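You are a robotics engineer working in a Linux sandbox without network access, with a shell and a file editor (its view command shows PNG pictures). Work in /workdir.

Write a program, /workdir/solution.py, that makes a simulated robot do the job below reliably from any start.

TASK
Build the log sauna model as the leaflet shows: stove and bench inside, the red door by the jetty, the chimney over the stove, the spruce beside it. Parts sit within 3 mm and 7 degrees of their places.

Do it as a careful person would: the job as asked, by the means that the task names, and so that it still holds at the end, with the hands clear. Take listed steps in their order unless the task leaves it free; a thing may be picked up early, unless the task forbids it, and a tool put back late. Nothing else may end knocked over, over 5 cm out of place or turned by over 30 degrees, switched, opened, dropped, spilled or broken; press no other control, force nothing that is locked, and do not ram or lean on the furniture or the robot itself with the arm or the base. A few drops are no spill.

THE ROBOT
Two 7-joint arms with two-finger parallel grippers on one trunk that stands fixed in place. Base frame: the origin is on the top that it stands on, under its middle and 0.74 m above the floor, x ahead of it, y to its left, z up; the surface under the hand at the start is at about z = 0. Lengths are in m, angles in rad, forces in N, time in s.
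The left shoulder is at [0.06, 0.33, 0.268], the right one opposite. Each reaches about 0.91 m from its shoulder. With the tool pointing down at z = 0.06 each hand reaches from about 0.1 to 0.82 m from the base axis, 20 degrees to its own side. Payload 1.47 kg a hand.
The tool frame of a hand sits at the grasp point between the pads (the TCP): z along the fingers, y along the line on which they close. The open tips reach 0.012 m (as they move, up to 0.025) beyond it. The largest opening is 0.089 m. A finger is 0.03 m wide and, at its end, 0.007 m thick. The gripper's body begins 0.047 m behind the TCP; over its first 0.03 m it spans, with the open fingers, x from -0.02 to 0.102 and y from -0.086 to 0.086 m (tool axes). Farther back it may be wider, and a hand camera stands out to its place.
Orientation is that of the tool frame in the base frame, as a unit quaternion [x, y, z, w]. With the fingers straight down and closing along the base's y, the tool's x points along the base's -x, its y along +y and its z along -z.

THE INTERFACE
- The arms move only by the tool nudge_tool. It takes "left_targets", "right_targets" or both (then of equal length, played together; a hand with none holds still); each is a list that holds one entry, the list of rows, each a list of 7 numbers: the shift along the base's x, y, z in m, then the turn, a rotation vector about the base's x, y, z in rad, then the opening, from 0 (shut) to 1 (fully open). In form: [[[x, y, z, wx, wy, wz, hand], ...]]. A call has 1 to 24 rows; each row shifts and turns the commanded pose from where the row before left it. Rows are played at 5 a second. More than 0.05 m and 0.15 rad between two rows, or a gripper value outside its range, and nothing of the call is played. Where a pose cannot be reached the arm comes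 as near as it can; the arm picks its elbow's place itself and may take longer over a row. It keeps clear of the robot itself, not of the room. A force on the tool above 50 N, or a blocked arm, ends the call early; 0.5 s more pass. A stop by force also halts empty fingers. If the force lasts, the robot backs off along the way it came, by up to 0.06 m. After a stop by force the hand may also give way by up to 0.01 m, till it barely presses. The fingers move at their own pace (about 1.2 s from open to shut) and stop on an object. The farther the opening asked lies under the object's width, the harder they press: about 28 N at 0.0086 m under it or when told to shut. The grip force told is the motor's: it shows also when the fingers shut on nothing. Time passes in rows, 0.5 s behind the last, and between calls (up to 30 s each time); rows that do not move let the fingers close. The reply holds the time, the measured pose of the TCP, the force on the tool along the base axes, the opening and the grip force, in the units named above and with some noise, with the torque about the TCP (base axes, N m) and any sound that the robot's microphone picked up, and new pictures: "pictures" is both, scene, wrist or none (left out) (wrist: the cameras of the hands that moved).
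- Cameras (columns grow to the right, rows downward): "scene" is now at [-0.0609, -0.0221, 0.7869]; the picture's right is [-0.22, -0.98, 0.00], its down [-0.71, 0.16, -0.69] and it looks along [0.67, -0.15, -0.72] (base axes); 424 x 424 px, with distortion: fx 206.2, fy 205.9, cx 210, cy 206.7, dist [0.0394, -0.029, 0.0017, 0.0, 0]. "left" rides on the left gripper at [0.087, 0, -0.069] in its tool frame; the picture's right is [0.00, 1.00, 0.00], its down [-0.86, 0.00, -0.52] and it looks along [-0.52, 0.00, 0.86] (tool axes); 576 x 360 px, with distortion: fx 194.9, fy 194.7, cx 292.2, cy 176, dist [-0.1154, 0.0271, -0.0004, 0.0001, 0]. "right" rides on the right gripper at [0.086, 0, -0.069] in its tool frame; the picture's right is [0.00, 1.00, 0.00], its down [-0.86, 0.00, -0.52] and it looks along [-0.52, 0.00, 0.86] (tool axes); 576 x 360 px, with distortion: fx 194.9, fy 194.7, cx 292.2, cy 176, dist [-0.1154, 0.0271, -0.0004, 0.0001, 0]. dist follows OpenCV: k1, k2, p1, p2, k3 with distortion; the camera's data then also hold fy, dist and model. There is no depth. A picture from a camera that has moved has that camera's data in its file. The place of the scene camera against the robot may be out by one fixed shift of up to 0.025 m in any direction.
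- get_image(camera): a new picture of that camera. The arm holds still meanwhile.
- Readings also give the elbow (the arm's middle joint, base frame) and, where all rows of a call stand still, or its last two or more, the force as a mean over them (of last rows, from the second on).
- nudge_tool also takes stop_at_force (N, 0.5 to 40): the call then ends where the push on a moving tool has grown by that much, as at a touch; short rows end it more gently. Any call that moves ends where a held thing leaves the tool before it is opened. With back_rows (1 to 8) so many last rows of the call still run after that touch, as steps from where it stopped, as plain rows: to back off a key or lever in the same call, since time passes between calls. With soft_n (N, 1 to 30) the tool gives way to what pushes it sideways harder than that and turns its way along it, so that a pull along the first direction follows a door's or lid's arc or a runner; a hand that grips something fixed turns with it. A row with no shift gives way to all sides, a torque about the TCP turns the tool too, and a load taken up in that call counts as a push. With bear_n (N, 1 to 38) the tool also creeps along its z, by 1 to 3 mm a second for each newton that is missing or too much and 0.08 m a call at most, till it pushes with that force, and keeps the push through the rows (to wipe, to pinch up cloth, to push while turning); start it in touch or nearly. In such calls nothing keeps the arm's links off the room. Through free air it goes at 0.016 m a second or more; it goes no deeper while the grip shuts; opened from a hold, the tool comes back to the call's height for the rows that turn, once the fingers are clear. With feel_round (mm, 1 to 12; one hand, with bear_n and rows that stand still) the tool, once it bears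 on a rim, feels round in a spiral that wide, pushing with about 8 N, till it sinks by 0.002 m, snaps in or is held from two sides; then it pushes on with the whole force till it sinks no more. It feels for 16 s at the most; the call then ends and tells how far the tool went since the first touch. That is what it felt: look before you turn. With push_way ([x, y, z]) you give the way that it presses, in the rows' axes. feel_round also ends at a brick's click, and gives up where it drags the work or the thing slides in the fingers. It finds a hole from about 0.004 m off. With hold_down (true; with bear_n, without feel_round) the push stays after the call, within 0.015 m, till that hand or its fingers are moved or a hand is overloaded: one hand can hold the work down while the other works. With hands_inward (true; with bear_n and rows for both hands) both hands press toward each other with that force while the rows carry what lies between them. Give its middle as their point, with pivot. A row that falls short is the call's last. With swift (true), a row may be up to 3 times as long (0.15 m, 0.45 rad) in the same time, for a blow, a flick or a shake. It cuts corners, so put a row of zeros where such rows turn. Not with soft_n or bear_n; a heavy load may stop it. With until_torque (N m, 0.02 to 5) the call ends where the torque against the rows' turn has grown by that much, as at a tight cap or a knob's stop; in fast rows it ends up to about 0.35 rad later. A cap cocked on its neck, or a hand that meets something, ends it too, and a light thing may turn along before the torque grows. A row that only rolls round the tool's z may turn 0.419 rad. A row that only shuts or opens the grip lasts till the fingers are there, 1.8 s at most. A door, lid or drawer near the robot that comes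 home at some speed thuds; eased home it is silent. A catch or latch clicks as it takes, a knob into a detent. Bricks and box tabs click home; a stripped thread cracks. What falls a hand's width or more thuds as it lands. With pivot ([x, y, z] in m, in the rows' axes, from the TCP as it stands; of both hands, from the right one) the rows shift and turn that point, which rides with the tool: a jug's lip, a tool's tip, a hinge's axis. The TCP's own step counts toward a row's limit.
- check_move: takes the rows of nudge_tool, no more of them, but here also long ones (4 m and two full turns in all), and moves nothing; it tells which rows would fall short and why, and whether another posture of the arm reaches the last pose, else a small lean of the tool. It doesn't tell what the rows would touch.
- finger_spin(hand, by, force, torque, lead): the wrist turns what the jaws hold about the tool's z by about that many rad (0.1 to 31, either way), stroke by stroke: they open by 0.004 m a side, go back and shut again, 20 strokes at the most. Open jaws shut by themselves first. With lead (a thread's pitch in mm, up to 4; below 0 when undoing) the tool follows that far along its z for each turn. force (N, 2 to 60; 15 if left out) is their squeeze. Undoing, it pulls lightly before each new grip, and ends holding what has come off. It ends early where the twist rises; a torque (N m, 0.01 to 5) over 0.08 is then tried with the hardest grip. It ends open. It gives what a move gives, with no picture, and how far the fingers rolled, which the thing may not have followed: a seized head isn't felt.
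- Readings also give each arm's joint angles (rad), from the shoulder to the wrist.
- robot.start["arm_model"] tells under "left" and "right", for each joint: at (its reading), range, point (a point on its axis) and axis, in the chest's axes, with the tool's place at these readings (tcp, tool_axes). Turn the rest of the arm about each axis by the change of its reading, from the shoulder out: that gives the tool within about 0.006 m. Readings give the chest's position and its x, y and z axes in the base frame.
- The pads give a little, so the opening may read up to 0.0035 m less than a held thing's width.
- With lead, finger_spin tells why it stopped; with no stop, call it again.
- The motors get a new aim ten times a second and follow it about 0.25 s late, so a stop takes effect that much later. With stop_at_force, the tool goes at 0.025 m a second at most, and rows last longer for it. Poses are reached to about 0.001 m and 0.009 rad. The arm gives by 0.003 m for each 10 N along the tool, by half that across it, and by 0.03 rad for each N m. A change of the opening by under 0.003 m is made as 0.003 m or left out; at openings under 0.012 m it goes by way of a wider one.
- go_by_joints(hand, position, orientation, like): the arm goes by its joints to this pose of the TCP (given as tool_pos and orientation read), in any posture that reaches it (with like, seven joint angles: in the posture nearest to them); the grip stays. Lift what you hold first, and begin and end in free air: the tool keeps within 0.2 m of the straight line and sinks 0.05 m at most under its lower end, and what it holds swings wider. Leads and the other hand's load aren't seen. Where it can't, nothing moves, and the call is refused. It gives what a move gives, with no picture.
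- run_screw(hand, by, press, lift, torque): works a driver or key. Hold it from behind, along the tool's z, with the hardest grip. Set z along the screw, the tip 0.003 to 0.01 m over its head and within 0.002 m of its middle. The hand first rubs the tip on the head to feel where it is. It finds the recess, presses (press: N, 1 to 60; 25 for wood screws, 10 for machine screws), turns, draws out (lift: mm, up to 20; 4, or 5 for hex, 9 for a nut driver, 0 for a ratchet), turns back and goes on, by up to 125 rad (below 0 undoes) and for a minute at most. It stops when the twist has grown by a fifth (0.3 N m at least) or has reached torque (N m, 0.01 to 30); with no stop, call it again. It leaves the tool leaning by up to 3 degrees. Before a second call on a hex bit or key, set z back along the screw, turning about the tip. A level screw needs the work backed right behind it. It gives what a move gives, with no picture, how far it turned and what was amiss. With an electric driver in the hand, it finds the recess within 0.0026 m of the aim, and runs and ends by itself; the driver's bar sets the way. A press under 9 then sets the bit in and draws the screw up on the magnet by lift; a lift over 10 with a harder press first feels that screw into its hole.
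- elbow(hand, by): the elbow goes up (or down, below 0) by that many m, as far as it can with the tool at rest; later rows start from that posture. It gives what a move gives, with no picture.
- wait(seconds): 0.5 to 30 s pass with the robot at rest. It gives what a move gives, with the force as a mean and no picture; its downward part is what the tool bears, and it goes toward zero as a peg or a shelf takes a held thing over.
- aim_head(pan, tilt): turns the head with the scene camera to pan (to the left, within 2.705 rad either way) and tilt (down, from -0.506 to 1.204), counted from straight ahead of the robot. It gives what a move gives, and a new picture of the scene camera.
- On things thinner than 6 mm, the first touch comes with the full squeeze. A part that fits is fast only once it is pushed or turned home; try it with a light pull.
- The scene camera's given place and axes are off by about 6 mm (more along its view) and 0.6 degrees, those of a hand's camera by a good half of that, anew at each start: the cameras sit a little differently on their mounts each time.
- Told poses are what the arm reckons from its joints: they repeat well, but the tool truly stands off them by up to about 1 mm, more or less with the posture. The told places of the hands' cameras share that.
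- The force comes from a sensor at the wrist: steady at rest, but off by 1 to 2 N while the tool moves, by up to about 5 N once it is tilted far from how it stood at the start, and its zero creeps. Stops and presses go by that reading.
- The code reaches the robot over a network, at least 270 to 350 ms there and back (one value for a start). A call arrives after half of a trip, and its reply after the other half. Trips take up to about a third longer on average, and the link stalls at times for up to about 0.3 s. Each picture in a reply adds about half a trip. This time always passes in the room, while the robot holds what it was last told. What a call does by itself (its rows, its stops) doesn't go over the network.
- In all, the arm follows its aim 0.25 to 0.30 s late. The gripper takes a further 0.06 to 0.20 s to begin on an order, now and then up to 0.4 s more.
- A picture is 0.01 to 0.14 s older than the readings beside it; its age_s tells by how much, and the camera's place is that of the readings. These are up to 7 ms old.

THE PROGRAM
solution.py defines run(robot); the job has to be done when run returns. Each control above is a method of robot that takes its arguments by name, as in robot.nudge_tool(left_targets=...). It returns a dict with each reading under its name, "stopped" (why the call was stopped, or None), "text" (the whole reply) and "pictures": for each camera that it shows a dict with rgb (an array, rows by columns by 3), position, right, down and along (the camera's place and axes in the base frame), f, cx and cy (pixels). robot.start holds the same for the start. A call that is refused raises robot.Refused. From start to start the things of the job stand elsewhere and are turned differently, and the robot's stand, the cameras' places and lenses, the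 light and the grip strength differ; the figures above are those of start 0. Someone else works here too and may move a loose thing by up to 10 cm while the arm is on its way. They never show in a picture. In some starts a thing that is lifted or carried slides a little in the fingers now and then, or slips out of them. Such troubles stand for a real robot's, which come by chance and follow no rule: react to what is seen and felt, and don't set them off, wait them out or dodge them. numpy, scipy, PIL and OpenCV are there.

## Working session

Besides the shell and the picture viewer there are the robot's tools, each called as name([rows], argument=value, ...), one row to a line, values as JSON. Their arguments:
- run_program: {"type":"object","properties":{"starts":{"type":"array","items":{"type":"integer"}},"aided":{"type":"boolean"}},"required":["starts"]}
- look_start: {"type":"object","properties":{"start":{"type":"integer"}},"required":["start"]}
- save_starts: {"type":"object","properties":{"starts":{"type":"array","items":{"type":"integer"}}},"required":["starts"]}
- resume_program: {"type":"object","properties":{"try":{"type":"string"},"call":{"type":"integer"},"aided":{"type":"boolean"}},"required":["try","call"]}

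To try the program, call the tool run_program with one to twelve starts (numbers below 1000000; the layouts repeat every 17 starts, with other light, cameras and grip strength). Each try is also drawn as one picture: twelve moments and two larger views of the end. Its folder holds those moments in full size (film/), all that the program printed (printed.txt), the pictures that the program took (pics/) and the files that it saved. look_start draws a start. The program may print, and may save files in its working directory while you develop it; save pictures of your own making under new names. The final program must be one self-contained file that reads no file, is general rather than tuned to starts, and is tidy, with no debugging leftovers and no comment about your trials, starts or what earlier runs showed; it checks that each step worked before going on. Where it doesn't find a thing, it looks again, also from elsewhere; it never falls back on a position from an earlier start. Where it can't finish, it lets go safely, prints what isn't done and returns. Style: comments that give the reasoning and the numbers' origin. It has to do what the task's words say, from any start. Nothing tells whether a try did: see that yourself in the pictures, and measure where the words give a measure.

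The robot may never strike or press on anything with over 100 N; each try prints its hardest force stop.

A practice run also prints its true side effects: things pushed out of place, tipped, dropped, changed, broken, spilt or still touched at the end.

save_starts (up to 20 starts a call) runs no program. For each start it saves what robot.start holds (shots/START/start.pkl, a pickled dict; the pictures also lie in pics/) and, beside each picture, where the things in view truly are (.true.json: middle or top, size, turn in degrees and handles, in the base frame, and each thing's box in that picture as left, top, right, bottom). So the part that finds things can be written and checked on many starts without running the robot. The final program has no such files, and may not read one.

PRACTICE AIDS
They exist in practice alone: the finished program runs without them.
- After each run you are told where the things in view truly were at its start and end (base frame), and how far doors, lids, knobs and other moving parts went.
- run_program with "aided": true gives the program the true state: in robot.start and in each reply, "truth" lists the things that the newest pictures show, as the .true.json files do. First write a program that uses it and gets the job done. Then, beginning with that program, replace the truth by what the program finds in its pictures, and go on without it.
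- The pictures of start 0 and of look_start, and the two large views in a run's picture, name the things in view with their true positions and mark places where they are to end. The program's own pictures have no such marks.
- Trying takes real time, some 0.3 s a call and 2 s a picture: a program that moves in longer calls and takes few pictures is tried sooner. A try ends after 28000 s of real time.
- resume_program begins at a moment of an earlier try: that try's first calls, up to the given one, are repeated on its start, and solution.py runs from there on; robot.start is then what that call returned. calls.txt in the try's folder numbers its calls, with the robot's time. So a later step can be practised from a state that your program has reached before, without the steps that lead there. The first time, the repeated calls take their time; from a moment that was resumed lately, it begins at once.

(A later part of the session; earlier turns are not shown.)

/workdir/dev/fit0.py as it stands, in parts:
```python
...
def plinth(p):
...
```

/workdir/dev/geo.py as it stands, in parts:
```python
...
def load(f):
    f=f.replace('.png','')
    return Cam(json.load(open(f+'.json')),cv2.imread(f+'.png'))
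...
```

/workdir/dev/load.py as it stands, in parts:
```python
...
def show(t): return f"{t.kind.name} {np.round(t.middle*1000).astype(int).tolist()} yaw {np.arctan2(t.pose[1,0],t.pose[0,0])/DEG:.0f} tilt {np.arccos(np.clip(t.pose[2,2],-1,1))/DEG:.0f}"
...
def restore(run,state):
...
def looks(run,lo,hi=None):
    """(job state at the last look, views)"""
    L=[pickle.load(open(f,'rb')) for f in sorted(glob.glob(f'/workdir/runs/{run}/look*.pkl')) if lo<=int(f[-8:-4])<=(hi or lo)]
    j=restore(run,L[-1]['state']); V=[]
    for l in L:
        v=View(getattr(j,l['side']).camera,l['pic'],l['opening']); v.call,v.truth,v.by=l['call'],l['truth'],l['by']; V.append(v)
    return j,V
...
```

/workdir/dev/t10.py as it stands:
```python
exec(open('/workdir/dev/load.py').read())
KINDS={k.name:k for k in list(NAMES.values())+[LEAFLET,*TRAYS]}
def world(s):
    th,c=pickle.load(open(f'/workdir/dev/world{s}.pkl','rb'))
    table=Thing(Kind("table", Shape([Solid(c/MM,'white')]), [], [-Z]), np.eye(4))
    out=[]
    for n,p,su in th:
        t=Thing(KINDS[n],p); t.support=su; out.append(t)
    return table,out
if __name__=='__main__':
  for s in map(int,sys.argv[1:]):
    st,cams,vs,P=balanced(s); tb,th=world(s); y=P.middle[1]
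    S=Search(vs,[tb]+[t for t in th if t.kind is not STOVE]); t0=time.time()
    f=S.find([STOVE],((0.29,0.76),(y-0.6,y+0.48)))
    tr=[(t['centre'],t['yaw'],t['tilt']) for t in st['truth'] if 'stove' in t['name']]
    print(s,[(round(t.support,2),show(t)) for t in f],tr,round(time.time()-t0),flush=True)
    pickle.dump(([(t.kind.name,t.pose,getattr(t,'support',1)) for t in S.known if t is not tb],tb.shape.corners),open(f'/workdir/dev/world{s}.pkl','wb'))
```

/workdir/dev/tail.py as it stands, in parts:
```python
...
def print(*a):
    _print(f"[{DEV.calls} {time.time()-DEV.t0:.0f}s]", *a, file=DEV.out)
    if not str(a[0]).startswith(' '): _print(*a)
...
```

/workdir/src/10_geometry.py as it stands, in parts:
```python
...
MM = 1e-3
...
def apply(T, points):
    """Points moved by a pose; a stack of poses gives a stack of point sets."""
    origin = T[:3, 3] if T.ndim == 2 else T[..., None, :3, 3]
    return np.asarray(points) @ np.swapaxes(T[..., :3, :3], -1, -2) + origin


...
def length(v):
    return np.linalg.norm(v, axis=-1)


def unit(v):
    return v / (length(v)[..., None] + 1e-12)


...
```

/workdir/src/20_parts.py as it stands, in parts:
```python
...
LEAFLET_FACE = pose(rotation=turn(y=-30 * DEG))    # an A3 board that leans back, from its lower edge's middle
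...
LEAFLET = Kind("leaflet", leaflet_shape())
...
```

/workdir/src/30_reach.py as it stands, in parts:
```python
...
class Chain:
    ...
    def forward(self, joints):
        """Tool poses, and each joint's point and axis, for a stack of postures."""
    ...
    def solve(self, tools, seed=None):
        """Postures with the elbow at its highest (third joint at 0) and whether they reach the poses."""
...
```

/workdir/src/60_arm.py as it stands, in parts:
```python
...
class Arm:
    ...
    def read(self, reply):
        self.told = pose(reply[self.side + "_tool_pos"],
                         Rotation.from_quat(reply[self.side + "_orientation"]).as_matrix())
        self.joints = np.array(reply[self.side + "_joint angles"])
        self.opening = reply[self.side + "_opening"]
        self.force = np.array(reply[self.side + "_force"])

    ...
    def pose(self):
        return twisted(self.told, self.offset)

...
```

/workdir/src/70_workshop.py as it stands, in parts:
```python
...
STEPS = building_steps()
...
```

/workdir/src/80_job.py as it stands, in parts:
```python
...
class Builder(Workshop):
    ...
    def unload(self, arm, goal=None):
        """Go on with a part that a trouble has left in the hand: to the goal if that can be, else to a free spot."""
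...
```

```bash
cd /workdir && cat dev/load.py dev/jobs.py dev/lg.sh dev/t11.py; ls runs; grep -h -i "blocked" runs/*/log.txt runs/*/printed.txt | cut -c1-200 | sort | uniq -c | sort -rn | head -30
```

```text
import glob,pickle,time,sys,os
for _f in sorted(glob.glob('/workdir/src/*.py')): exec(compile(open(_f).read(),_f,'exec'))
np.set_printoptions(precision=3,suppress=True,linewidth=170)
def tile(ims,out,W=1900):
    rows=[];cur=[];x=0
    for im in ims:
        im=im[:,:W]
        if x+im.shape[1]>W: rows.append(cur);cur=[];x=0
        cur.append(im);x+=im.shape[1]
    rows.append(cur); o=[]; W=max(sum(i.shape[1] for i in r) for r in rows)
    for r in rows:
        h=max(i.shape[0] for i in r); a=np.zeros((h,W,3),'u1'); x=0
        for i in r: a[:i.shape[0],x:x+i.shape[1]]=i; x+=i.shape[1]
        o.append(a)
    cv2.imwrite(out,np.vstack(o))
STARTS=(17,18,19,20,22,23,24,26,28,29,32,33)
def data(s,run='010'):
    d=pickle.load(open(f'/workdir/runs/{run}_start{s}/snaps.pkl','rb'))
    cams={h:Camera(d['start']['pictures'][h]) for h in ('left','right')}
    vs=[]
    for x in d['snaps']:
        v=View(cams[x['hand']],x['pic'],x['r'][x['hand']+'_opening']); v.tag=x['tag']; v.hand=x['hand']; v.r=x['r']; vs.append(v)
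    return d['start'],cams,vs
def overlay(v,things,sc=2,roi=None,gain=1.2,only=None):
    if roi=='auto':
        uv=np.vstack([v.camera.project(apply(t.seen_from(v),t.shape.corners)) for t in (only or things)]); lo=np.clip(uv.min(0)-8,0,[560,340]).astype(int); hi=np.clip(uv.max(0)+8,lo+10,[575,359]).astype(int)
    elif roi is None: lo,hi=np.array([0,0]),np.array([576,360])
    else: lo,hi=np.array(roi[:2]),np.array(roi[2:])
    im=np.clip(v.rgb[...,::-1]*gain,0,255); im[~v.open_pixels,2]+=40
    im=cv2.resize(np.clip(im[lo[1]:hi[1],lo[0]:hi[0]],0,255).astype('u1'),None,fx=sc,fy=sc,interpolation=cv2.INTER_CUBIC)
    for t in things:
        i=visible_edges(v,t,things)
        for u in (v.camera.project(apply(t.seen_from(v),t.shape.edges.point[i]))-lo+.5)*sc-.5: cv2.circle(im,tuple(np.round(u*16).astype(int)),int(6+2*min(sc,4)),(255,255,0),-1,cv2.LINE_AA,4)
    return im
def tw(T): return twist_between(np.eye(4),T)*1000
NAMES={'sauna plinth':PLINTH,'door log':DOOR_LOG,'long log':LONG_LOG,'short log':SHORT_LOG,'model gable':GABLE,'model roof':ROOF,'model stove':STOVE,'model sauna bench':BENCH,'model chimney':CHIMNEY,'model spruce':SPRUCE}
def calibrated(s):
    st,cams,vs=data(s)
    t=[t for t in st['truth'] if 'plinth' in t['name']][0]
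    P=Thing(PLINTH,PLINTH.resting(-Z,*t['centre'][:2],t['yaw']*DEG,0)); f=f'/workdir/dev/cal{s}.pkl'
    if os.path.exists(f): P.pose,c=pickle.load(open(f,'rb'))
    else:
        c={}
        for h in ('left','right'):
            V=[v for v in vs if v.hand==h and length(v.pose[:3,3]-P.middle)<0.42]
            if not any(v.tag=='plinth' for v in V): continue
            refine({P:doubt(10,0.001,0.01,3)},V,camera=cams[h],reaches=(12,10,8,6,4))
            refine({P:doubt(10,0.001,0.01,3)},V,camera=cams[h],reaches=(4,3,3,2,2,1.5,1.5)); c[h]=cams[h].correction
        pickle.dump((P.pose,c),open(f,'wb'))
    for h in c: cams[h].correction=c[h]
    return st,cams,[v for v in vs if v.hand in c],P
def true_things(st):
    out=[]
    for t in st['truth']:
        if t.get('tilt') or 'plinth' in t['name']: continue
        k=NAMES[t['name']]; g=0.009 if t['foot_top_z'][0]>0.004 else 0
        out.append(Thing(k,k.resting(-Z,*t['centre'][:2],t['yaw']*DEG,g)))
    return out
def balanced(s):
    st,cams,vs,P=calibrated(s)
    for h in cams:
        hv=[v for v in vs if v.hand==h and v.tag=='high']
        if hv: cams[h].balance(hv[0] if h=='right' else hv[-1])
    return st,cams,vs,P
def show(t): return f"{t.kind.name} {np.round(t.middle*1000).astype(int).tolist()} yaw {np.arctan2(t.pose[1,0],t.pose[0,0])/DEG:.0f} tilt {np.arccos(np.clip(t.pose[2,2],-1,1))/DEG:.0f}"
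class _R: pass
def restore(run,state):
    r=_R(); r.start=pickle.load(open(f'/workdir/runs/{run}/start.pkl','rb')); j=Builder(r)
    kinds={k.name:k for k in globals().values() if isinstance(k,Kind)}
    def f(x):
        k=kinds.get(x['kind']) or Kind(x['kind'],Shape([Solid(x['corners']/MM,'white')]),[],[-Z])
        t=Thing(k,x['pose']); vars(t).update({a:b for a,b in x.items() if a not in('kind','corners')}); return t
    d=state if isinstance(state,dict) else pickle.load(open(f'/workdir/runs/{run}/state{state:04d}.pkl','rb'))
    j.plinth=d['plinth'] and f(d['plinth']); vars(j).update(d.get('flags',{}))
    for n in ('fixtures','loose','built','unseen'): setattr(j,n,[f(x) for x in d[n]])
    for a,x in zip(j.arms,d['arms']):
        vars(a).update({k:v for k,v in x.items() if k not in('load','correction','white')})
        a.load=x['load'] and f(x['load']); a.camera.correction,a.camera.white=x['correction'],x['white']
    return j
def looks(run,lo,hi=None):
    """(job state at the last look, views)"""
    L=[pickle.load(open(f,'rb')) for f in sorted(glob.glob(f'/workdir/runs/{run}/look*.pkl')) if lo<=int(f[-8:-4])<=(hi or lo)]
    j=restore(run,L[-1]['state']); V=[]
    for l in L:
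        v=View(getattr(j,l['side']).camera,l['pic'],l['opening']); v.call,v.truth,v.by=l['call'],l['truth'],l['by']; V.append(v)
    return j,V
def crop(v,c,r=40,sc=4,things=(),gain=1.4):
    u=v.project(np.array(c,float)).astype(int); lo=np.clip(u-r,0,[576-2*r,360-2*r])
    return overlay(v,list(things),sc,(*lo,*(lo+2*r)),gain)
__name__='x'
exec(open('/workdir/dev/t10.py').read())
def job(s):
    st,cams,vs,P=balanced(s); tb,th=world(s); r=_R(); r.start=st
    j=Builder(r); j.fixtures=[tb]+[t for t in th if t.kind in (LEAFLET,*TRAYS)]; j.plinth=th[0]; j.loose=[t for t in th if t.kind.is_part]; j.unseen=[]
    for a in j.arms: a.calibrated=True
    return j
#!/bin/sh
# lg.sh RUN FROM TO [all]: log lines between call numbers
awk -v a=$2 -v b=$3 -v all=$4 '{n=substr($1,2)+0; if(n>=a && n<=b && (all!="" || $3!=".")) print}' /workdir/runs/$1/log.txt | sed 's/\] */] /; s/  */ /g; s/ [0-9]*s\]/]/' | cut -c1-${W:-150}
__name__='x'
exec(open('/workdir/dev/t10.py').read())
class R: pass
for s in map(int,sys.argv[1:]):
    st,cams,vs,P=balanced(s); tb,th=world(s); r=R(); r.start=st
    j=Builder(r); j.fixtures=[tb]+[t for t in th if t.kind in (LEAFLET,*TRAYS)]; j.plinth=th[0]; j.loose=[t for t in th if t.kind.is_part]; j.unseen=[]
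    j.right.calibrated=True; j.left.parked=True
    for t in j.loose:
        if t.kind is LONG_LOG: t.redness=redness(t,Search(vs).nearest_views(t))
    j.tell_doors(); print('--',s,sorted(round(float(t.redness),2) for t in j.loose if t.kind in LOGS))
    for kind,seat in building_steps():
      for _ in range(4):
        parts=[t for t in j.loose if t.kind is kind]; t0=time.time()
        if not parts: print('none',kind.name); break
        m=plan(parts,j.plinth.pose@seat,j.relief,j.arms)
        if np.isinf(m.cost): print('\n  NO PLAN',kind.name,[show(p) for p in parts],f'{time.time()-t0:.0f}s'); m.part=parts[0]; m.final=True; m.place=j.plinth.pose@seat
        else:
            sl=[round(np.arccos(np.clip(-(p@m.grip.tool)[2,2],-1,1))/DEG) for p in (m.part.pose@m.frame,m.place)]
            print(f"{kind.name[:5]}:{m.arm.side[0]}{'H' if m.handover else ''}{'' if m.final else '*'} {m.cost:.1f} {sl[0]}/{sl[1]} {time.time()-t0:.0f}s;",end=' ',flush=True)
        m.part.pose=m.place
        if m.final: j.loose.remove(m.part); j.built.append(m.part); break
    print()
002_start5
003_start0
004_start0
005_start0
006_start0
007_start0
008_start0
009_start12
010_start17
010_start18
010_start19
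010_start20
010_start22
010_start23
010_start24
010_start26
010_start28
010_start29
010_start32
010_start33
011_start0
011_start3
012_start17
012_start19
012_start24
012_start26
012_start29
012_start33
013_start29
013_start33
      1 [94 352s]       . r play/slide t271 [ 718.1 -734.    53.3] o0.0 [ 0.5  0.2 -0.6] stopped in row 5 (right hand): the arm was blocked (upper arm on something outside); the commanded pose is now 
      1 [72 290s]       . r play/slide t214 [ 717.9 -731.7   65. ] o0.0 [ 0.   0.6 -0.2] stopped in row 4 (right hand): the arm was blocked (upper arm on something outside); the commanded pose is now 
      1 [60 246s] Trying again, since stopped (right hand): the arm was blocked (upper arm on something outside); the commanded pose is now the measured one.
      1 [60 246s]       . r travel/go t166 [ 713.2 -814.9  325.8] o88.9 [ 0.4  0.  -0.1] stopped (right hand): the arm was blocked (upper arm on something outside); the commanded pose is now the meas 
      1 [57 241s] Trying again, since stopped in row 9 (right hand): the arm was blocked (upper arm on something outside); the commanded pose is now the measured one.
      1 [57 241s]       . r play/slide t162 [ 695.6 -850.2  301.2] o88.9 [ 0.5  0.  -0.3] stopped in row 9 (right hand): the arm was blocked (upper arm on something outside); the commanded pose is now 
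      1 [56 237s]       . r play/slide t159 [ 701.2 -850.1  132.7] o88.9 [ 0.6 -0.1 -0.3] stopped in row 2 (right hand): the arm was blocked (upper arm on something outside); the commanded pose is now 
      1 [54 234s]       . r play/slide t156 [ 701.5 -850.   135.2] o88.9 [ 0.8 -0.4  0.2] stopped in row 2 (right hand): the arm was blocked (upper arm on something outside); the commanded pose is now 
      1 [52 230s]       . r play/slide t153 [ 701.5 -849.8  135.4] o88.9 [ 0.5  0.1 -0.3] stopped in row 2 (right hand): the arm was blocked (upper arm on something outside); the commanded pose is now 
      1 [51 226s]       . r play/slide t161 [ 718.6 -732.3   71. ] o0.0 [ 0.1  0.6 -0.3] stopped in row 3 (right hand): the arm was blocked (upper arm on something outside); the commanded pose is now 
      1 [50 226s]       . r play/slide t150 [ 700.9 -850.7  136.4] o88.9 [ 0.7 -0.5  0.4] stopped in row 2 (right hand): the arm was blocked (upper arm on something outside); the commanded pose is now 
      1 [48 223s]       . r play/slide t148 [ 701.2 -849.2  135.2] o88.9 [ 0.5  0.2 -0.5] stopped in row 2 (right hand): the arm was blocked (upper arm on something outside); the commanded pose is now 
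      1 [333 1258s]       . r play/slide t964 [ 689.7 -889.8  106.8] o36.5 [ 0.4 -1.4  0. ] stopped in row 4 (right hand): the arm was blocked (forearm on something outside); the commanded pose is now t 
      1 [314 1198s]       . r play/slide t909 [ 687.4 -888.9  106. ] o35.7 [ 0.1 -1.1  0.3] stopped in row 4 (right hand): the arm was blocked (forearm on something outside); the commanded pose is now t 
      1 [294 1141s]       . r play/slide t857 [ 689.1 -890.1   89.7] o36.5 [ 0.  -0.9  0.9] stopped in row 5 (right hand): the arm was blocked (forearm on something outside); the commanded pose is now t 
      1 [218 807s]       . r play/slide t606 [ 685.3 -887.3  108.3] o36.9 [ 0.4 -0.9 -0.1] stopped in row 3 (right hand): the arm was blocked (upper arm on something outside); the commanded pose is now 
      1 [199 750s]       . r play/slide t556 [ 684.7 -888.5   93.2] o36.1 [-0.3 -0.7 -0.8] stopped in row 6 (right hand): the arm was blocked (upper arm on something outside); the commanded pose is now 
      1 [180 691s]       . r play/slide t503 [ 685.2 -890.6   98.7] o36.5 [ 0.1 -0.8 -0.6] stopped in row 9 (right hand): the arm was blocked (upper arm on something outside); the commanded pose is now 
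      1 [179 685s]       . r play/open_to t499 [ 685.1 -885.4  105.5] o36.5 [ 0.6 -1.1 -1.2] stopped in row 1 (right hand): the arm was blocked (forearm on something outside); the commanded pose is now t 
      1 [161 630s]       . r play/slide t449 [ 684.9 -890.4   98.6] o36.5 [ 0.4 -0.1 -0.9] stopped in row 10 (right hand): the arm was blocked (upper arm on something outside); the commanded pose is no 
      1 [160 626s]       . r play/open_to t445 [ 686.1 -888.1  109.7] o36.5 [ 0.4 -0.8 -0.1] stopped in row 1 (right hand): the arm was blocked (upper arm on something outside); the commanded pose is now 
      1 [142 570s]       . r play/slide t394 [ 687.3 -887.6  105.3] o36.1 [-0.1 -0.7 -0.6] stopped in row 7 (right hand): the arm was blocked (upper arm on something outside); the commanded pose is now 
      1 [141 564s]       . r play/open_to t391 [ 685.5 -885.7  103.2] o36.1 [ 0.3 -0.4 -0.7] stopped in row 1 (right hand): the arm was blocked (upper arm on something outside); the commanded pose is now 
      1 [101 445s] Trying again, since stopped in row 2 (right hand): the arm was blocked (upper arm on something outside); the commanded pose is now the measured one.
      1 [101 445s]       . r play/slide t295 [ 703.5 -847.3   84. ] o88.9 [ 0.6 -0.5 -0.3] stopped in row 2 (right hand): the arm was blocked (upper arm on something outside); the commanded pose is now 
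      1 Trying again, since stopped in row 9 (right hand): the arm was blocked (upper arm on something outside); the commanded pose is now the measured one.
      1 Trying again, since stopped in row 2 (right hand): the arm was blocked (upper arm on something outside); the commanded pose is now the measured one.
      1 Trying again, since stopped (right hand): the arm was blocked (upper arm on something outside); the commanded pose is now the measured one.
      1 STOP stopped in row 10 (right hand): the arm was blocked (upper arm on something outside); the commanded pose is now the measured one
```

```bash
cd /workdir && ls runs/013_start33 | head -80 | tr '\n' ' '; ls runs/013_start33/film; W=170 dev/lg.sh 013_start33 0 62; W=130 dev/lg.sh 013_start33 44 62 all
```

```text
calls.txt film film.png final.pkl log.txt look0005.pkl look0007.pkl look0009.pkl look0011.pkl look0013.pkl look0015.pkl look0017.pkl look0019.pkl look0021.pkl look0023.pkl look0025.pkl look0027.pkl look0029.pkl look0031.pkl look0033.pkl look0035.pkl look0037.pkl look0039.pkl look0041.pkl look0043.pkl look0045.pkl look0064.pkl look0066.pkl look0068.pkl look0070.pkl look0072.pkl look0074.pkl look0076.pkl look0078.pkl look0080.pkl look0082.pkl look0084.pkl look0086.pkl look0088.pkl look0090.pkl look0092.pkl look0094.pkl look0096.pkl look0100.pkl look0105.pkl look0109.pkl look0113.pkl look0117.pkl look0124.pkl look0128.pkl look0136.pkl look0140.pkl look0147.pkl look0151.pkl look0155.pkl look0159.pkl look0166.pkl look0170.pkl look0174.pkl look0178.pkl look0185.pkl look0189.pkl look0193.pkl look0197.pkl look0204.pkl look0208.pkl look0212.pkl look0216.pkl look0223.pkl look0227.pkl look0231.pkl look0235.pkl look0237.pkl look0239.pkl look0241.pkl look0243.pkl look0245.pkl look0247.pkl look0249.pkl look0251.pkl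 00_0s.png
01_36s.png
02_60s.png
03_128s.png
04_162s.png
05_206s.png
06_292s.png
07_370s.png
08_462s.png
09_643s.png
10_815s.png
11_1004s.png
[0] == step 0 bench 0
[7] sweep; missing 17 ['bench', 'stove', 'long log']
[15] calibrated right [-0.883 -0.731 7.088 2.048 5.243 -4.643] plinth [539, -453, 15] yaw 96 tilt 0 s0.00
[33] table [465, -295, 0] yaw 0 tilt 0 s0.00 0
[33] leaflet [257, -490, 130] yaw -1 tilt 0 s0.31 0
[33] narrow tray [536, -212, 4] yaw -0 tilt 0 s0.55 0
[33] wide tray [534, -765, 4] yaw -180 tilt 0 s0.37 0
[33] plinth [539, -453, 15] yaw 96 tilt 0 s0.00 0
[33] roof [391, -866, 35] yaw 161 tilt 4 s0.47 0
[33] long log [625, -214, 18] yaw 90 tilt 0 s0.80 -0.82
[33] long log [537, -214, 18] yaw 90 tilt 0 s0.68 -0.78
[33] door log [581, -214, 18] yaw 90 tilt 0 s0.67 0.52
[33] long log [449, -214, 18] yaw 90 tilt 0 s0.65 -0.65
[33] door log [493, -214, 18] yaw 90 tilt 1 s0.62 0.35
[33] door log [670, -214, 18] yaw 90 tilt 1 s0.57 0.31
[33] bench [616, -770, 24] yaw 66 tilt 0 s0.78 0
[33] short log [514, -675, 18] yaw 90 tilt 0 s0.73 0
[33] gable [468, -675, 30] yaw 90 tilt 0 s0.71 0
[33] short log [606, -675, 19] yaw 90 tilt 0 s0.70 0
[33] short log [694, -715, 16] yaw 119 tilt 6 s0.68 0
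[33] short log [560, -675, 19] yaw 90 tilt 1 s0.69 0
[33] gable [358, -688, 9] yaw 87 tilt 90 s0.55 0
[33] spruce [405, -174, 40] yaw -4 tilt 0 s0.42 0
[33] chimney [405, -259, 30] yaw 3 tilt 0 s0.63 0
[33] stove [709, -885, 17] yaw 87 tilt 0 s0.53 0
[33] examine roof [391, -866, 35] yaw 161 tilt 4 s0.47
[39] confirm True roof [390, -866, 34] yaw 160 tilt 4 s0.57 [-0.8 -0.1 -1.1 1.4 6.3 -6.1] 0
[39] note examine roof [390, -866, 34] yaw 160 tilt 4 s0.57
[39] examine spruce [405, -174, 40] yaw -4 tilt 0 s0.42
[45] confirm False spruce [405, -174, 40] yaw -4 tilt 0 s0.25 [0. 0. 0. 0. 0. 0.] 0
[45] note examine spruce [405, -174, 40] yaw -4 tilt 0 s0.25
[45] examine stove [709, -885, 17] yaw 87 tilt 0 s0.53
[48] Trying again, since the hand met something on its way down.
[48] == step 0 bench 1
[48] examine stove [709, -885, 17] yaw 87 tilt 0 s0.53
[50] Trying again, since the hand met something on its way down.
[50] == step 0 bench 2
[50] examine stove [709, -885, 17] yaw 87 tilt 0 s0.53
[52] Trying again, since the hand met something on its way down.
[52] == step 0 bench 3
[52] examine stove [709, -885, 17] yaw 87 tilt 0 s0.53
[54] Trying again, since the hand met something on its way down.
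[54] == step 0 bench 4
[54] examine stove [709, -885, 17] yaw 87 tilt 0 s0.53
[56] Trying again, since the hand met something on its way down.
[56] == step 0 bench 5
[57] Trying again, since stopped in row 9 (right hand): the arm was blocked (upper arm on something outside); the commanded pose is now the measured one.
[57] == step 0 bench 6
[60] Trying again, since stopped (right hand): the arm was blocked (upper arm on something outside); the commanded pose is now the measured one.
[60] == step 0 bench 7
 File "solution.py", line 1500, in slide
 stopped = self.play(rows[first:first + 24] , **({"stop_at_force": touch} if touch else {}))["stopped"]
 ~~~~~~~~~^^^^^^^^^^^^^^^^^^^^^^^^^^^^^^^^^^^^^^^^^^^^^^^^^^^^^^^^^^^^^^^^^^^^^^^
 File "solution.py", line 1489, in play
 return self.call("nudge_tool", **{self.side + "_targets": [rows] }, **options)
 ~~~~~~~~~^^^^^^^^^^^^^^^^^^^^^^^^^^^^^^^^^^^^^^^^^^^^^^^^^^^^^^^^^^^^^
 File "solution.py", line 1482, in call
 self.read(reply)
 ~~~~~~~~~^^^^^^^
 File "solution.py", line 2147, in _readw
 if time.time() - DEV.t0 > LIMIT: raise _Over
 ^^^^^^^^^^^
<run_path>._Over

[44] . r travel/go t137 [ 393.5 -159.6 117. ] o88.9 [ 0.2 -0.1 -0.4] 
[45] . r play/look t138 [ 393.7 -159.5 117.1] o88.9 [ 0.2 -0.1 -0.4] 
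[45] confirm False spruce [405, -174, 40] yaw -4 tilt 0 s0.25 [0. 0. 0. 0. 0. 0.] 0
[45] note examine spruce [405, -174, 40] yaw -4 tilt 0 s0.25
[45] examine stove [709, -885, 17] yaw 87 tilt 0 s0.53
[46] . r play/slide t143 [ 393. -159.6 134.4] o88.9 [ 0.2 -0.2 -0.3] 
[47] . r travel/go t146 [ 702.1 -848.3 140.3] o88.9 [ 0.5 0.1 -0.1] 
[48] . r play/slide t148 [ 701.2 -849.2 135.2] o88.9 [ 0.5 0.2 -0.5] stopped in row 2 (right hand): the arm was blocked (upper arm
[48] Trying again, since the hand met something on its way down.
[48] == step 0 bench 1
[48] examine stove [709, -885, 17] yaw 87 tilt 0 s0.53
[49] . r travel/go t149 [ 701.3 -849. 138.8] o88.9 [ 0.7 -0.2 -0.5] 
[50] . r play/slide t150 [ 700.9 -850.7 136.4] o88.9 [ 0.7 -0.5 0.4] stopped in row 2 (right hand): the arm was blocked (upper arm
[50] Trying again, since the hand met something on its way down.
[50] == step 0 bench 2
[50] examine stove [709, -885, 17] yaw 87 tilt 0 s0.53
[51] . r travel/go t152 [ 701.6 -848.2 139.1] o88.9 [0.6 0. 0.1] 
[52] . r play/slide t153 [ 701.5 -849.8 135.4] o88.9 [ 0.5 0.1 -0.3] stopped in row 2 (right hand): the arm was blocked (upper arm
[52] Trying again, since the hand met something on its way down.
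[52] == step 0 bench 3
[52] examine stove [709, -885, 17] yaw 87 tilt 0 s0.53
[53] . r travel/go t154 [ 700.5 -849.4 138.5] o88.9 [ 0.3 -0.2 -0.1] 
[54] . r play/slide t156 [ 701.5 -850. 135.2] o88.9 [ 0.8 -0.4 0.2] stopped in row 2 (right hand): the arm was blocked (upper arm 
[54] Trying again, since the hand met something on its way down.
[54] == step 0 bench 4
[54] examine stove [709, -885, 17] yaw 87 tilt 0 s0.53
[55] . r travel/go t157 [ 700.9 -849.1 138.2] o88.9 [ 0.6 -0.3 -0.1] 
[56] . r play/slide t159 [ 701.2 -850.1 132.7] o88.9 [ 0.6 -0.1 -0.3] stopped in row 2 (right hand): the arm was blocked (upper ar
[56] Trying again, since the hand met something on its way down.
[56] == step 0 bench 5
[57] . r play/slide t162 [ 695.6 -850.2 301.2] o88.9 [ 0.5 0. -0.3] stopped in row 9 (right hand): the arm was blocked (upper arm 
[57] Trying again, since stopped in row 9 (right hand): the arm was blocked (upper arm on something outside); the commanded pose i
[57] == step 0 bench 6
[58] . r play/slide t163 [ 694.5 -849. 321.2] o88.9 [ 0.5 0. -0.1] 
[59] . l play/slide t164 [299.6 719.8 349.7] o88.9 [-0.1 0.1 0.1] 
[60] . r travel/go t166 [ 713.2 -814.9 325.8] o88.9 [ 0.4 0. -0.1] stopped (right hand): the arm was blocked (upper arm on somethi
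[60] Trying again, since stopped (right hand): the arm was blocked (upper arm on something outside); the commanded pose is now the
[60] == step 0 bench 7
[61] . r play/slide t167 [ 711.8 -813.2 331.8] o88.9 [0.6 0. 0. ] 
[62] . l play/slide t169 [299.6 719.8 349.9] o88.9 [-0.1 0.1 0.1] 
```

```bash
cd /workdir && python3 -c "
import cv2,numpy as np
ims=[cv2.imread(f'runs/013_start33/film/{n}') for n in ('04_162s.png','06_292s.png','08_462s.png','09_643s.png')]
print([i.shape for i in ims])
cv2.imwrite('v/a.png',np.vstack([np.hstack(ims[:2]),np.hstack(ims[2:])]))
"; sed -n 46,60p runs/013_start33/calls.txt | cut -c1-250; python3 - <<'E'
import pickle,numpy as np
s=pickle.load(open('/workdir/runs/013_start33/start.pkl','rb'))
m=s['arm_model']['right']
for k,v in m.items(): print(k,np.round(v,3).tolist())
E
```

```text
[(400, 640, 3), (400, 640, 3), (400, 640, 3), (400, 640, 3)]
46 143.3 s nudge_tool
47 146.4 s go_by_joints
48 147.8 s nudge_tool
49 149.0 s go_by_joints
50 150.5 s nudge_tool
51 151.8 s go_by_joints
52 153.2 s nudge_tool
53 154.5 s go_by_joints
54 156.0 s nudge_tool
55 157.3 s go_by_joints
56 158.8 s nudge_tool
57 162.0 s nudge_tool
58 163.3 s nudge_tool
59 164.5 s nudge_tool
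60 166.0 s go_by_joints
at [-0.763, 0.803, 1.181, 1.396, -0.738, 1.422, -2.734]
range [[-3.054, 3.054], [-2.025, 2.059], [-3.054, 3.054], [-0.052, 3.159], [-3.054, 3.054], [-1.658, 3.107], [-3.054, 3.054]]
point [[0.06, -0.33, 0.0], [0.06, -0.33, 0.0], [0.212, -0.476, 0.203], [0.256, -0.45, 0.189], [0.595, -0.36, 0.195], [0.595, -0.36, 0.195], [0.665, -0.33, 0.098]]
axis [[0.0, 0.0, 1.0], [0.691, 0.723, 0.0], [0.52, -0.497, 0.694], [-0.202, 0.718, 0.666], [0.908, 0.392, -0.149], [-0.397, 0.918, 0.0], [-0.0, 0.0, -1.0]]Traceback (most recent call last):
  File "<stdin>", line 4, in <module>
    return _wrapfunc(a, 'round', decimals=decimals, out=out)
    return _wrapit(obj, method, *args, **kwds)
    result = getattr(arr, method)(*args, **kwds)
numpy._core._exceptions._UFuncOutputCastingError: Cannot cast ufunc 'multiply' output from dtype('float64') to dtype('bool') with casting rule 'same_kind'
```

View /workdir/v/a.png

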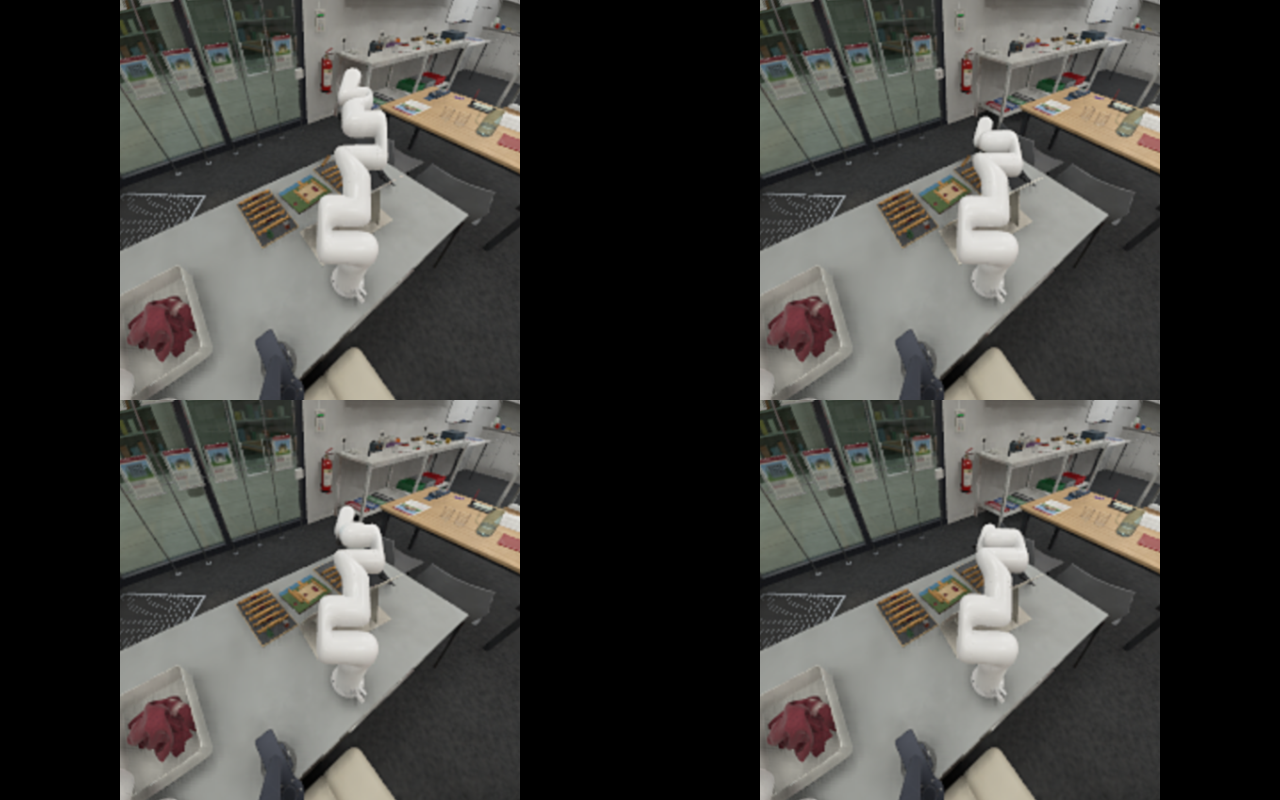

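```bash
cd /workdir; grep -n "blocked" runs/013_start29/log.txt runs/009_start12/printed.txt | cut -c1-120; ls runs/013_start29/state* runs/013_start33/state* | xargs -n1 basename | tr '\n' ' '; cat runs/009_start12/printed.txt | cut -c1-220 | tail -30; ls runs/009_start12 runs/008_start0 runs/007_start0
```

```text
runs/013_start29/log.txt:84:[51 226s]       . r play/slide t161 [ 718.6 -732.3   71. ] o0.0 [ 0.1  0.6 -0.3] stopped in 
runs/013_start29/log.txt:111:[72 290s]       . r play/slide t214 [ 717.9 -731.7   65. ] o0.0 [ 0.   0.6 -0.2] stopped in
runs/013_start29/log.txt:139:[94 352s]       . r play/slide t271 [ 718.1 -734.    53.3] o0.0 [ 0.5  0.2 -0.6] stopped in
state0000.pkl state0065.pkl state0086.pkl state0108.pkl state0131.pkl state0146.pkl state0159.pkl state0000.pkl state0048.pkl state0050.pkl state0052.pkl state0054.pkl state0056.pkl state0057.pkl state0060.pkl state0101.pkl state0136.pkl state0155.pkl state0174.pkl state0193.pkl state0212.pkl state0231.pkl state0308.pkl state0327.pkl state0346.pkl survey left 13.8 13 [0.5603 0.55   0.2103] [-0.14   0.044 -0.295  2.189  0.197  0.527 -0.377]
survey left 18.3 17 [0.4705 0.4499 0.1892] [-0.248 -0.098 -0.037  2.267 -0.003  0.967 -0.141]
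survey left 23.1 22 [0.56   0.3494 0.21  ] [-0.126 -0.108  0.084  2.365  0.037  0.485 -0.049]
survey left 27.7 26 [0.4706 0.2498 0.1899] [ 1.750e-01 -1.260e-01  2.100e-02  2.293e+00 -2.000e-03  9.720e-01
  9.800e-02]
survey left 32.4 30 [0.56   0.15   0.2098] [ 0.241 -0.005  0.12   2.246 -0.152  0.515  0.311]
survey left 39.2 37 [0.4705 0.0501 0.1899] [ 0.567  0.126  0.033  2.004 -0.005  1.011  0.305]
survey left 43.4 41 [ 0.5599 -0.0496  0.2099] [ 0.654  0.304  0.03   1.838 -0.246  0.639  0.524]
trouble no clear way for the arm
trouble no clear way for the arm
trouble no clear way for the arm
trouble no clear way for the arm
survey right 56.3 54 [ 0.4702 -0.05    0.19  ] [ 0.49   0.127  0.115  2.    -0.023  1.016  0.318]
survey right 61.3 60 [ 0.5599 -0.15    0.2102] [ 0.365 -0.007 -0.005  2.248 -0.152  0.511  0.302]
survey right 65.8 65 [ 0.4698 -0.2498  0.1899] [ 0.288 -0.126 -0.093  2.292 -0.014  0.977  0.105]
survey right 70.3 69 [ 0.56   -0.3504  0.21  ] [ 0.052 -0.11  -0.094  2.367 -0.005  0.483 -0.017]
survey right 75.4 75 [ 0.4699 -0.45    0.1902] [-0.23  -0.094 -0.052  2.26  -0.009  0.979 -0.136]
survey right 79.9 80 [ 0.56   -0.55    0.2099] [-0.295  0.044 -0.138  2.189  0.187  0.529 -0.368]
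survey right 84.4 86 [ 0.4699 -0.6501  0.1905] [-0.675  0.202  0.01   1.902  0.002  1.038 -0.339]
survey right 89.2 91 [ 0.56   -0.7502  0.2099] [-0.761  0.389  0.033  1.716  0.213  0.679 -0.525]
survey right 93.9 97 [ 0.4689 -0.8514  0.1902] [-0.901  0.742 -0.01   1.086  0.007  1.319 -0.457]
survey right 98.5 103 [ 0.4871 -0.8595  0.2097] [-0.939  0.489  0.002  1.559  0.271  0.756 -0.654]
plinth right 105.8 111 [ 0.5646 -0.4583  0.15  ] [-0.197  0.251 -0.056  1.958  0.016  0.934  1.888]
plinth right 109.5 115 [ 0.5644 -0.458   0.15  ] [-0.239  0.25  -0.009  1.962  0.     0.93   0.705]
plinth right 113.4 120 [ 0.5642 -0.4581  0.15  ] [-0.298  0.248  0.054  1.963 -0.017  0.929 -0.688]
plinth right 117.1 124 [ 0.5641 -0.4583  0.1497] [-0.258  0.248  0.009  1.963 -0.002  0.927 -1.901]
runs/007_start0:
calls.txt
film
film.png
pics
printed.txt
solution.py

runs/008_start0:
calls.txt
film
film.png
pics
printed.txt
snaps.pkl
solution.py

runs/009_start12:
calls.txt
film
film.png
pics
printed.txt
snaps.pkl
solution.py
```

```bash
cd /workdir && cat > dev/t9.py <<'E'
exec(open('/workdir/dev/load.py').read())
def edge(j):
    L=[t for t in j.fixtures if t.kind is LEAFLET][0]
    return apply(L.pose@LEAFLET_FACE,[(-0.002,y,0.3) for y in np.linspace(-.211,.211,212)]),L
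def rel(j,q):
    T,P,A=j.right.chain.forward(np.array([q])); P,A=P[0],A[0]
    e,L=edge(j); u=unit(P[2]-P[0]); l=A[1]; d=np.cross(u,l)
    c=(e-P[0])@np.array([u,l,d]).T*1000
    print(' q',np.round(q,2),'leaflet',show(L),'up' ,d.round(2))
    print('   ',[tuple(int(v) for v in c[np.abs(c[:,1]-y).argmin()]) for y in (-40,0,40,70,100)])
for run,ns in (('013_start33',(48,50,56,57,60,101)),):
    for n in ns:
        j=restore(run,n); print(run,n); rel(j,j.right.joints)
j=restore('013_start29',0 or 65)
for n,xyz in ((47,(718.6,-732.3,71.0)),):
    jj,V=looks('013_start29',44,50); print([v.call for v in V], jj.right.told[:3,3], jj.right.joints)
    T=pose(np.array(xyz)*MM,jj.right.told[:3,:3]); q,ok=jj.right.chain.solve(T[None],jj.right.joints[None]); rel(jj,q[0])
E
python3 dev/t9.py; W=120 dev/lg.sh 013_start29 44 52 all
```

```text
013_start33 48
 q [-0.66  1.04 -0.04  0.98  0.03  0.52  2.06] leaflet leaflet [257, -490, 130] yaw -1 tilt 0 up [-0.4   0.31  0.86]
    [(161, -39, -105), (137, 0, -91), (112, 39, -76), (92, 70, -65), (74, 99, -54)]
013_start33 50
 q [-0.65  1.04 -0.05  0.97  0.03  0.52  2.06] leaflet leaflet [257, -490, 130] yaw -1 tilt 0 up [-0.4   0.31  0.86]
    [(162, -40, -105), (136, 0, -90), (111, 40, -75), (92, 69, -65), (73, 100, -53)]
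013_start33 56
 q [-0.65  1.05 -0.06  0.97  0.05  0.52  2.06] leaflet leaflet [257, -490, 130] yaw -1 tilt 0 up [-0.4   0.3   0.87]
    [(161, -39, -103), (136, 0, -89), (111, 39, -75), (92, 70, -64), (74, 99, -53)]
013_start33 57
 q [-0.65  0.98 -0.09  0.61  0.07  0.93  2.05] leaflet leaflet [257, -490, 130] yaw -1 tilt 0 up [-0.44  0.34  0.83]
    [(155, -40, -115), (130, 0, -99), (106, 40, -82), (88, 69, -70), (70, 100, -58)]
013_start33 60
 q [-0.62  1.05 -0.07  0.4   0.05  1.09  1.97] leaflet leaflet [257, -490, 130] yaw -1 tilt 0 up [-0.4   0.29  0.87]
    [(157, -39, -101), (134, 0, -87), (111, 39, -74), (93, 69, -64), (75, 99, -54)]
013_start33 101
 q [-0.65  1.13 -0.04  0.95  0.02  0.46  2.07] leaflet leaflet [265, -496, 130] yaw -4 tilt 0 up [-0.34  0.26  0.9 ]
    [(180, -40, -95), (156, 0, -84), (133, 39, -72), (115, 69, -64), (97, 99, -56)]
[45, 48] [ 0.717 -0.731  0.088] [-0.541  0.991 -0.014  1.063  0.028  0.737 -0.042]
 q [-0.55  1.03  0.    1.04  0.01  0.72 -0.03] leaflet leaflet [246, -527, 130] yaw 3 tilt 0 up [-0.44  0.27  0.86]
    [(129, -39, -88), (106, 0, -74), (83, 39, -60), (68, 63, -51), (68, 63, -51)]
[44] . r travel/go t141 [ 378.8 -208.9 114.7] o88.8 [-0.1 0.1 -0.2] 
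[45] . r play/look t142 [ 378.8 -208.9 114.7] o88.8 [-0.2 0.2 -0.4] 
[45] confirm True spruce [388, -185, 41] yaw 30 tilt 0 s0.48 [-0.1 0.2 0.5 0.2 0.4 20.3] 0
[45] note examine spruce [388, -185, 41] yaw 39 tilt 0 s0.48
[45] drag right short log [712, -727, 7] yaw 76 tilt 90 s0.73 20 to short log [720, -663, 7] yaw 103 tilt 90 s0.00
[46] . r travel/go t152 [ 718.2 -729.9 111. ] o88.8 [ 0. 0.1 -0.7] 
[47] . r play/slide t154 [ 717. -730.6 88.5] o88.8 [ 0.3 0.4 -0.3] 
[48] . r play/look t155 [ 717. -730.6 88.4] o88.8 [-0.1 0.3 -0.1] 
[48] confirm True short log [712, -727, 7] yaw 76 tilt 90 s0.74 [ 0.2 0.1 0.4 0.1 -0. 5.7] 0
[49] . r play/open_to t158 [ 716.7 -731. 88.6] o0.0 [-0.3 0. -0.3] 
[50] . r play/slide t160 [ 718.2 -731.2 73.6] o0.0 [ 0. 0.1 -0.2] 
[51] . r play/slide t161 [ 718.6 -732.3 71. ] o0.0 [ 0.1 0.6 -0.3] stopped in row 3 (right hand): the arm was blocked (u
[52] . r play/slide t163 [ 718.8 -731.9 116.6] o0.0 [ 0.1 -0.2 -0.4] 
[52] examine short log [712, -727, 7] yaw 76 tilt 90 s0.74
```

```bash
cd /workdir && W=260 dev/lg.sh 013_start29 132 165 | head -30; grep -h "refused" runs/011*/log.txt runs/012*/log.txt | cut -c1-300 | sort | uniq -c | head; sed -n 140,150p runs/013_start29/calls.txt
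```

```text
[146] calibrated left [ 0.156 -0.583 -3.594 3.526 1.513 3.56 ] plinth [563, -460, 15] yaw -178 tilt 0 s0.00
[146] == step 0 bench 0
[146] take right short log [718, -676, 7] yaw 85 tilt 90 s0.79 cost 27.8 final True handover True slant [30, 60] grip [-15. 26. -0.] w 20
[151] confirm True short log [718, -676, 7] yaw -95 tilt 90 s0.81 [-0.3 0.1 0.1 1. -0.5 0.6] 0
[158] load 0.89 0.89 [-0.2 -0.2 -0.1 0.7 -1.5 0. ] [-0.1 -0.2 -0.3 1.7 -2. 0.3] 19.6
[159] Trying again, since the robot refused a move: it found no way there; nothing moved.
[159] == step 0 bench 1
[159] unload right short log False False
[159] Trying again, since the robot refused a move: it found no way there; nothing moved.
[159] == step 0 bench 2
[159] unload right short log False False
[159] Trying again, since the robot refused a move: it found no way there; nothing moved.
[159] == step 0 bench 3
[159] unload right short log False False
[159] Trying again, since the robot refused a move: it found no way there; nothing moved.
[159] == step 0 bench 4
[159] unload right short log False False
[159] Trying again, since the robot refused a move: it found no way there; nothing moved.
[159] == step 0 bench 5
[159] unload right short log False False
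[159] Trying again, since the robot refused a move: it found no way there; nothing moved.
[159] == step 0 bench 6
[159] unload right short log False False
[159] Trying again, since the robot refused a move: it found no way there; nothing moved.
[159] == step 0 bench 7
[159] unload right short log False False
[159] Trying again, since the robot refused a move: it found no way there; nothing moved.
[159] == step 0 bench 8
[159] unload right short log False False
[159] Trying again, since the robot refused a move: it found no way there; nothing moved.
      1 [460 1394s] the robot refused a move: it found no way there; nothing moved
140 392.9 s go_by_joints
141 395.1 s nudge_tool
142 396.2 s nudge_tool
143 398.3 s nudge_tool
144 404.3 s go_by_joints
145 406.7 s nudge_tool
146 407.8 s nudge_tool
147 413.5 s nudge_tool
148 417.4 s go_by_joints
149 420.3 s go_by_joints
150 422.7 s nudge_tool
```

```bash
cd /workdir && cat > dev/t9.py <<'E'
exec(open('/workdir/dev/load.py').read())
j=restore('013_start29',159); a=j.right
print(a.joints,a.told[:3,3],j.left.joints,j.left.told[:3,3])
class Rob:
    class Refused(Exception): pass
    def go_by_joints(self,**k):
        q=np.array(k['like']); way=np.linspace(a.joints,q,12); T=a.chain.forward(way)[0]; p=T[:,:3,3]
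        d=unit(p[-1]-p[0]); print('like',q,'pos',np.array(k['position']),'dev',length(np.cross(p-p[0],d)).max().round(3),'zmin',p[:,2].min().round(3)); raise self.Refused('x')
    def nudge_tool(self,**k): print('nudge'); raise self.Refused('y')
a.robot=Rob()
for g in (None,j.plinth.pose@STEPS[4][1]):
    try: j.unload(a,g)
    except Trouble as t: print(t)
E
python3 dev/t9.py; W=130 dev/lg.sh 013_start29 147 159 all | head -18;  W=130 dev/lg.sh 011_start0 452 462 all
```

```text
[-0.321  1.007  0.007  0.81  -0.545  1.248 -1.635] [ 0.719 -0.661  0.161] [-0.881 -0.07  -0.134  1.768 -0.005  1.442 -0.016] [0.299 0.72  0.35 ]
like [0.687 0.236 0.    1.948 0.    0.957 0.687] pos [0.462 0.    0.16 ] dev 0.131 zmin 0.16
the robot refused a move: x
like [0.687 0.236 0.    1.948 0.    0.957 0.687] pos [0.462 0.    0.16 ] dev 0.131 zmin 0.16
the robot refused a move: x
[147] . l play/slide t414 [ 533. -359.1 159.5] o88.8 [ 0.1 0.1 -0.1] 
[148] . l travel/park t417 [299.4 720.3 350.5] o88.8 [0.2 0.1 0.4] 
[149] . r travel/go t420 [ 719.3 -660.6 109.6] o88.8 [ 0.1 1.4 -0.8] 
[150] . r play/slide t423 [ 718.3 -662.4 78.3] o88.8 [ 0.3 1.3 -0.9] 
[151] . r play/look t424 [ 718.3 -662.4 78.5] o88.8 [ 0.1 1. -0.9] 
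[151] confirm True short log [718, -676, 7] yaw -95 tilt 90 s0.81 [-0.3 0.1 0.1 1. -0.5 0.6] 0
[152] . r play/open_to t426 [ 718.3 -662.4 78.5] o33.7 [ 0. 1.3 -0.9] 
[153] . r play/slide t428 [ 718.5 -662.4 62.9] o33.7 [-0.2 1.3 -0.8] 
[154] . r play/slide t430 [ 718.1 -663.1 47.7] o33.7 [ 0.3 0.8 -0.9] 
[155] . r play/slide t432 [ 718.9 -662. 33.9] o33.7 [-0.2 1.4 -1.1] 
[156] . r play/open_to t434 [ 719. -662.2 34. ] o19.6 [ 0.2 0.9 -0.7] 
[157] . r play/slide t436 [ 718.1 -661.2 77.4] o19.6 [ 0.3 1.1 -1.2] 
[158] . r play/look t437 [ 718.1 -661.4 77.4] o19.6 [ 0.1 1.3 -1.3] 
[158] load 0.89 0.89 [-0.2 -0.2 -0.1 0.7 -1.5 0. ] [-0.1 -0.2 -0.3 1.7 -2. 0.3] 19.6
[159] . r play/slide t439 [ 718.5 -661.1 161. ] o19.6 [-0.1 0.9 -1. ] 
[159] Trying again, since the robot refused a move: it found no way there; nothing moved.
[159] == step 0 bench 1
[159] unload right short log False False
[452] confirm spruce [369, 253, 12] yaw 5 tilt 102 s0.63 [-0.3 0.1 0.2 -0.9 -0.4 -3.6] 0
[460] the robot refused a move: it found no way there; nothing moved
[460] end: built 15 1394s cpu 122s
```

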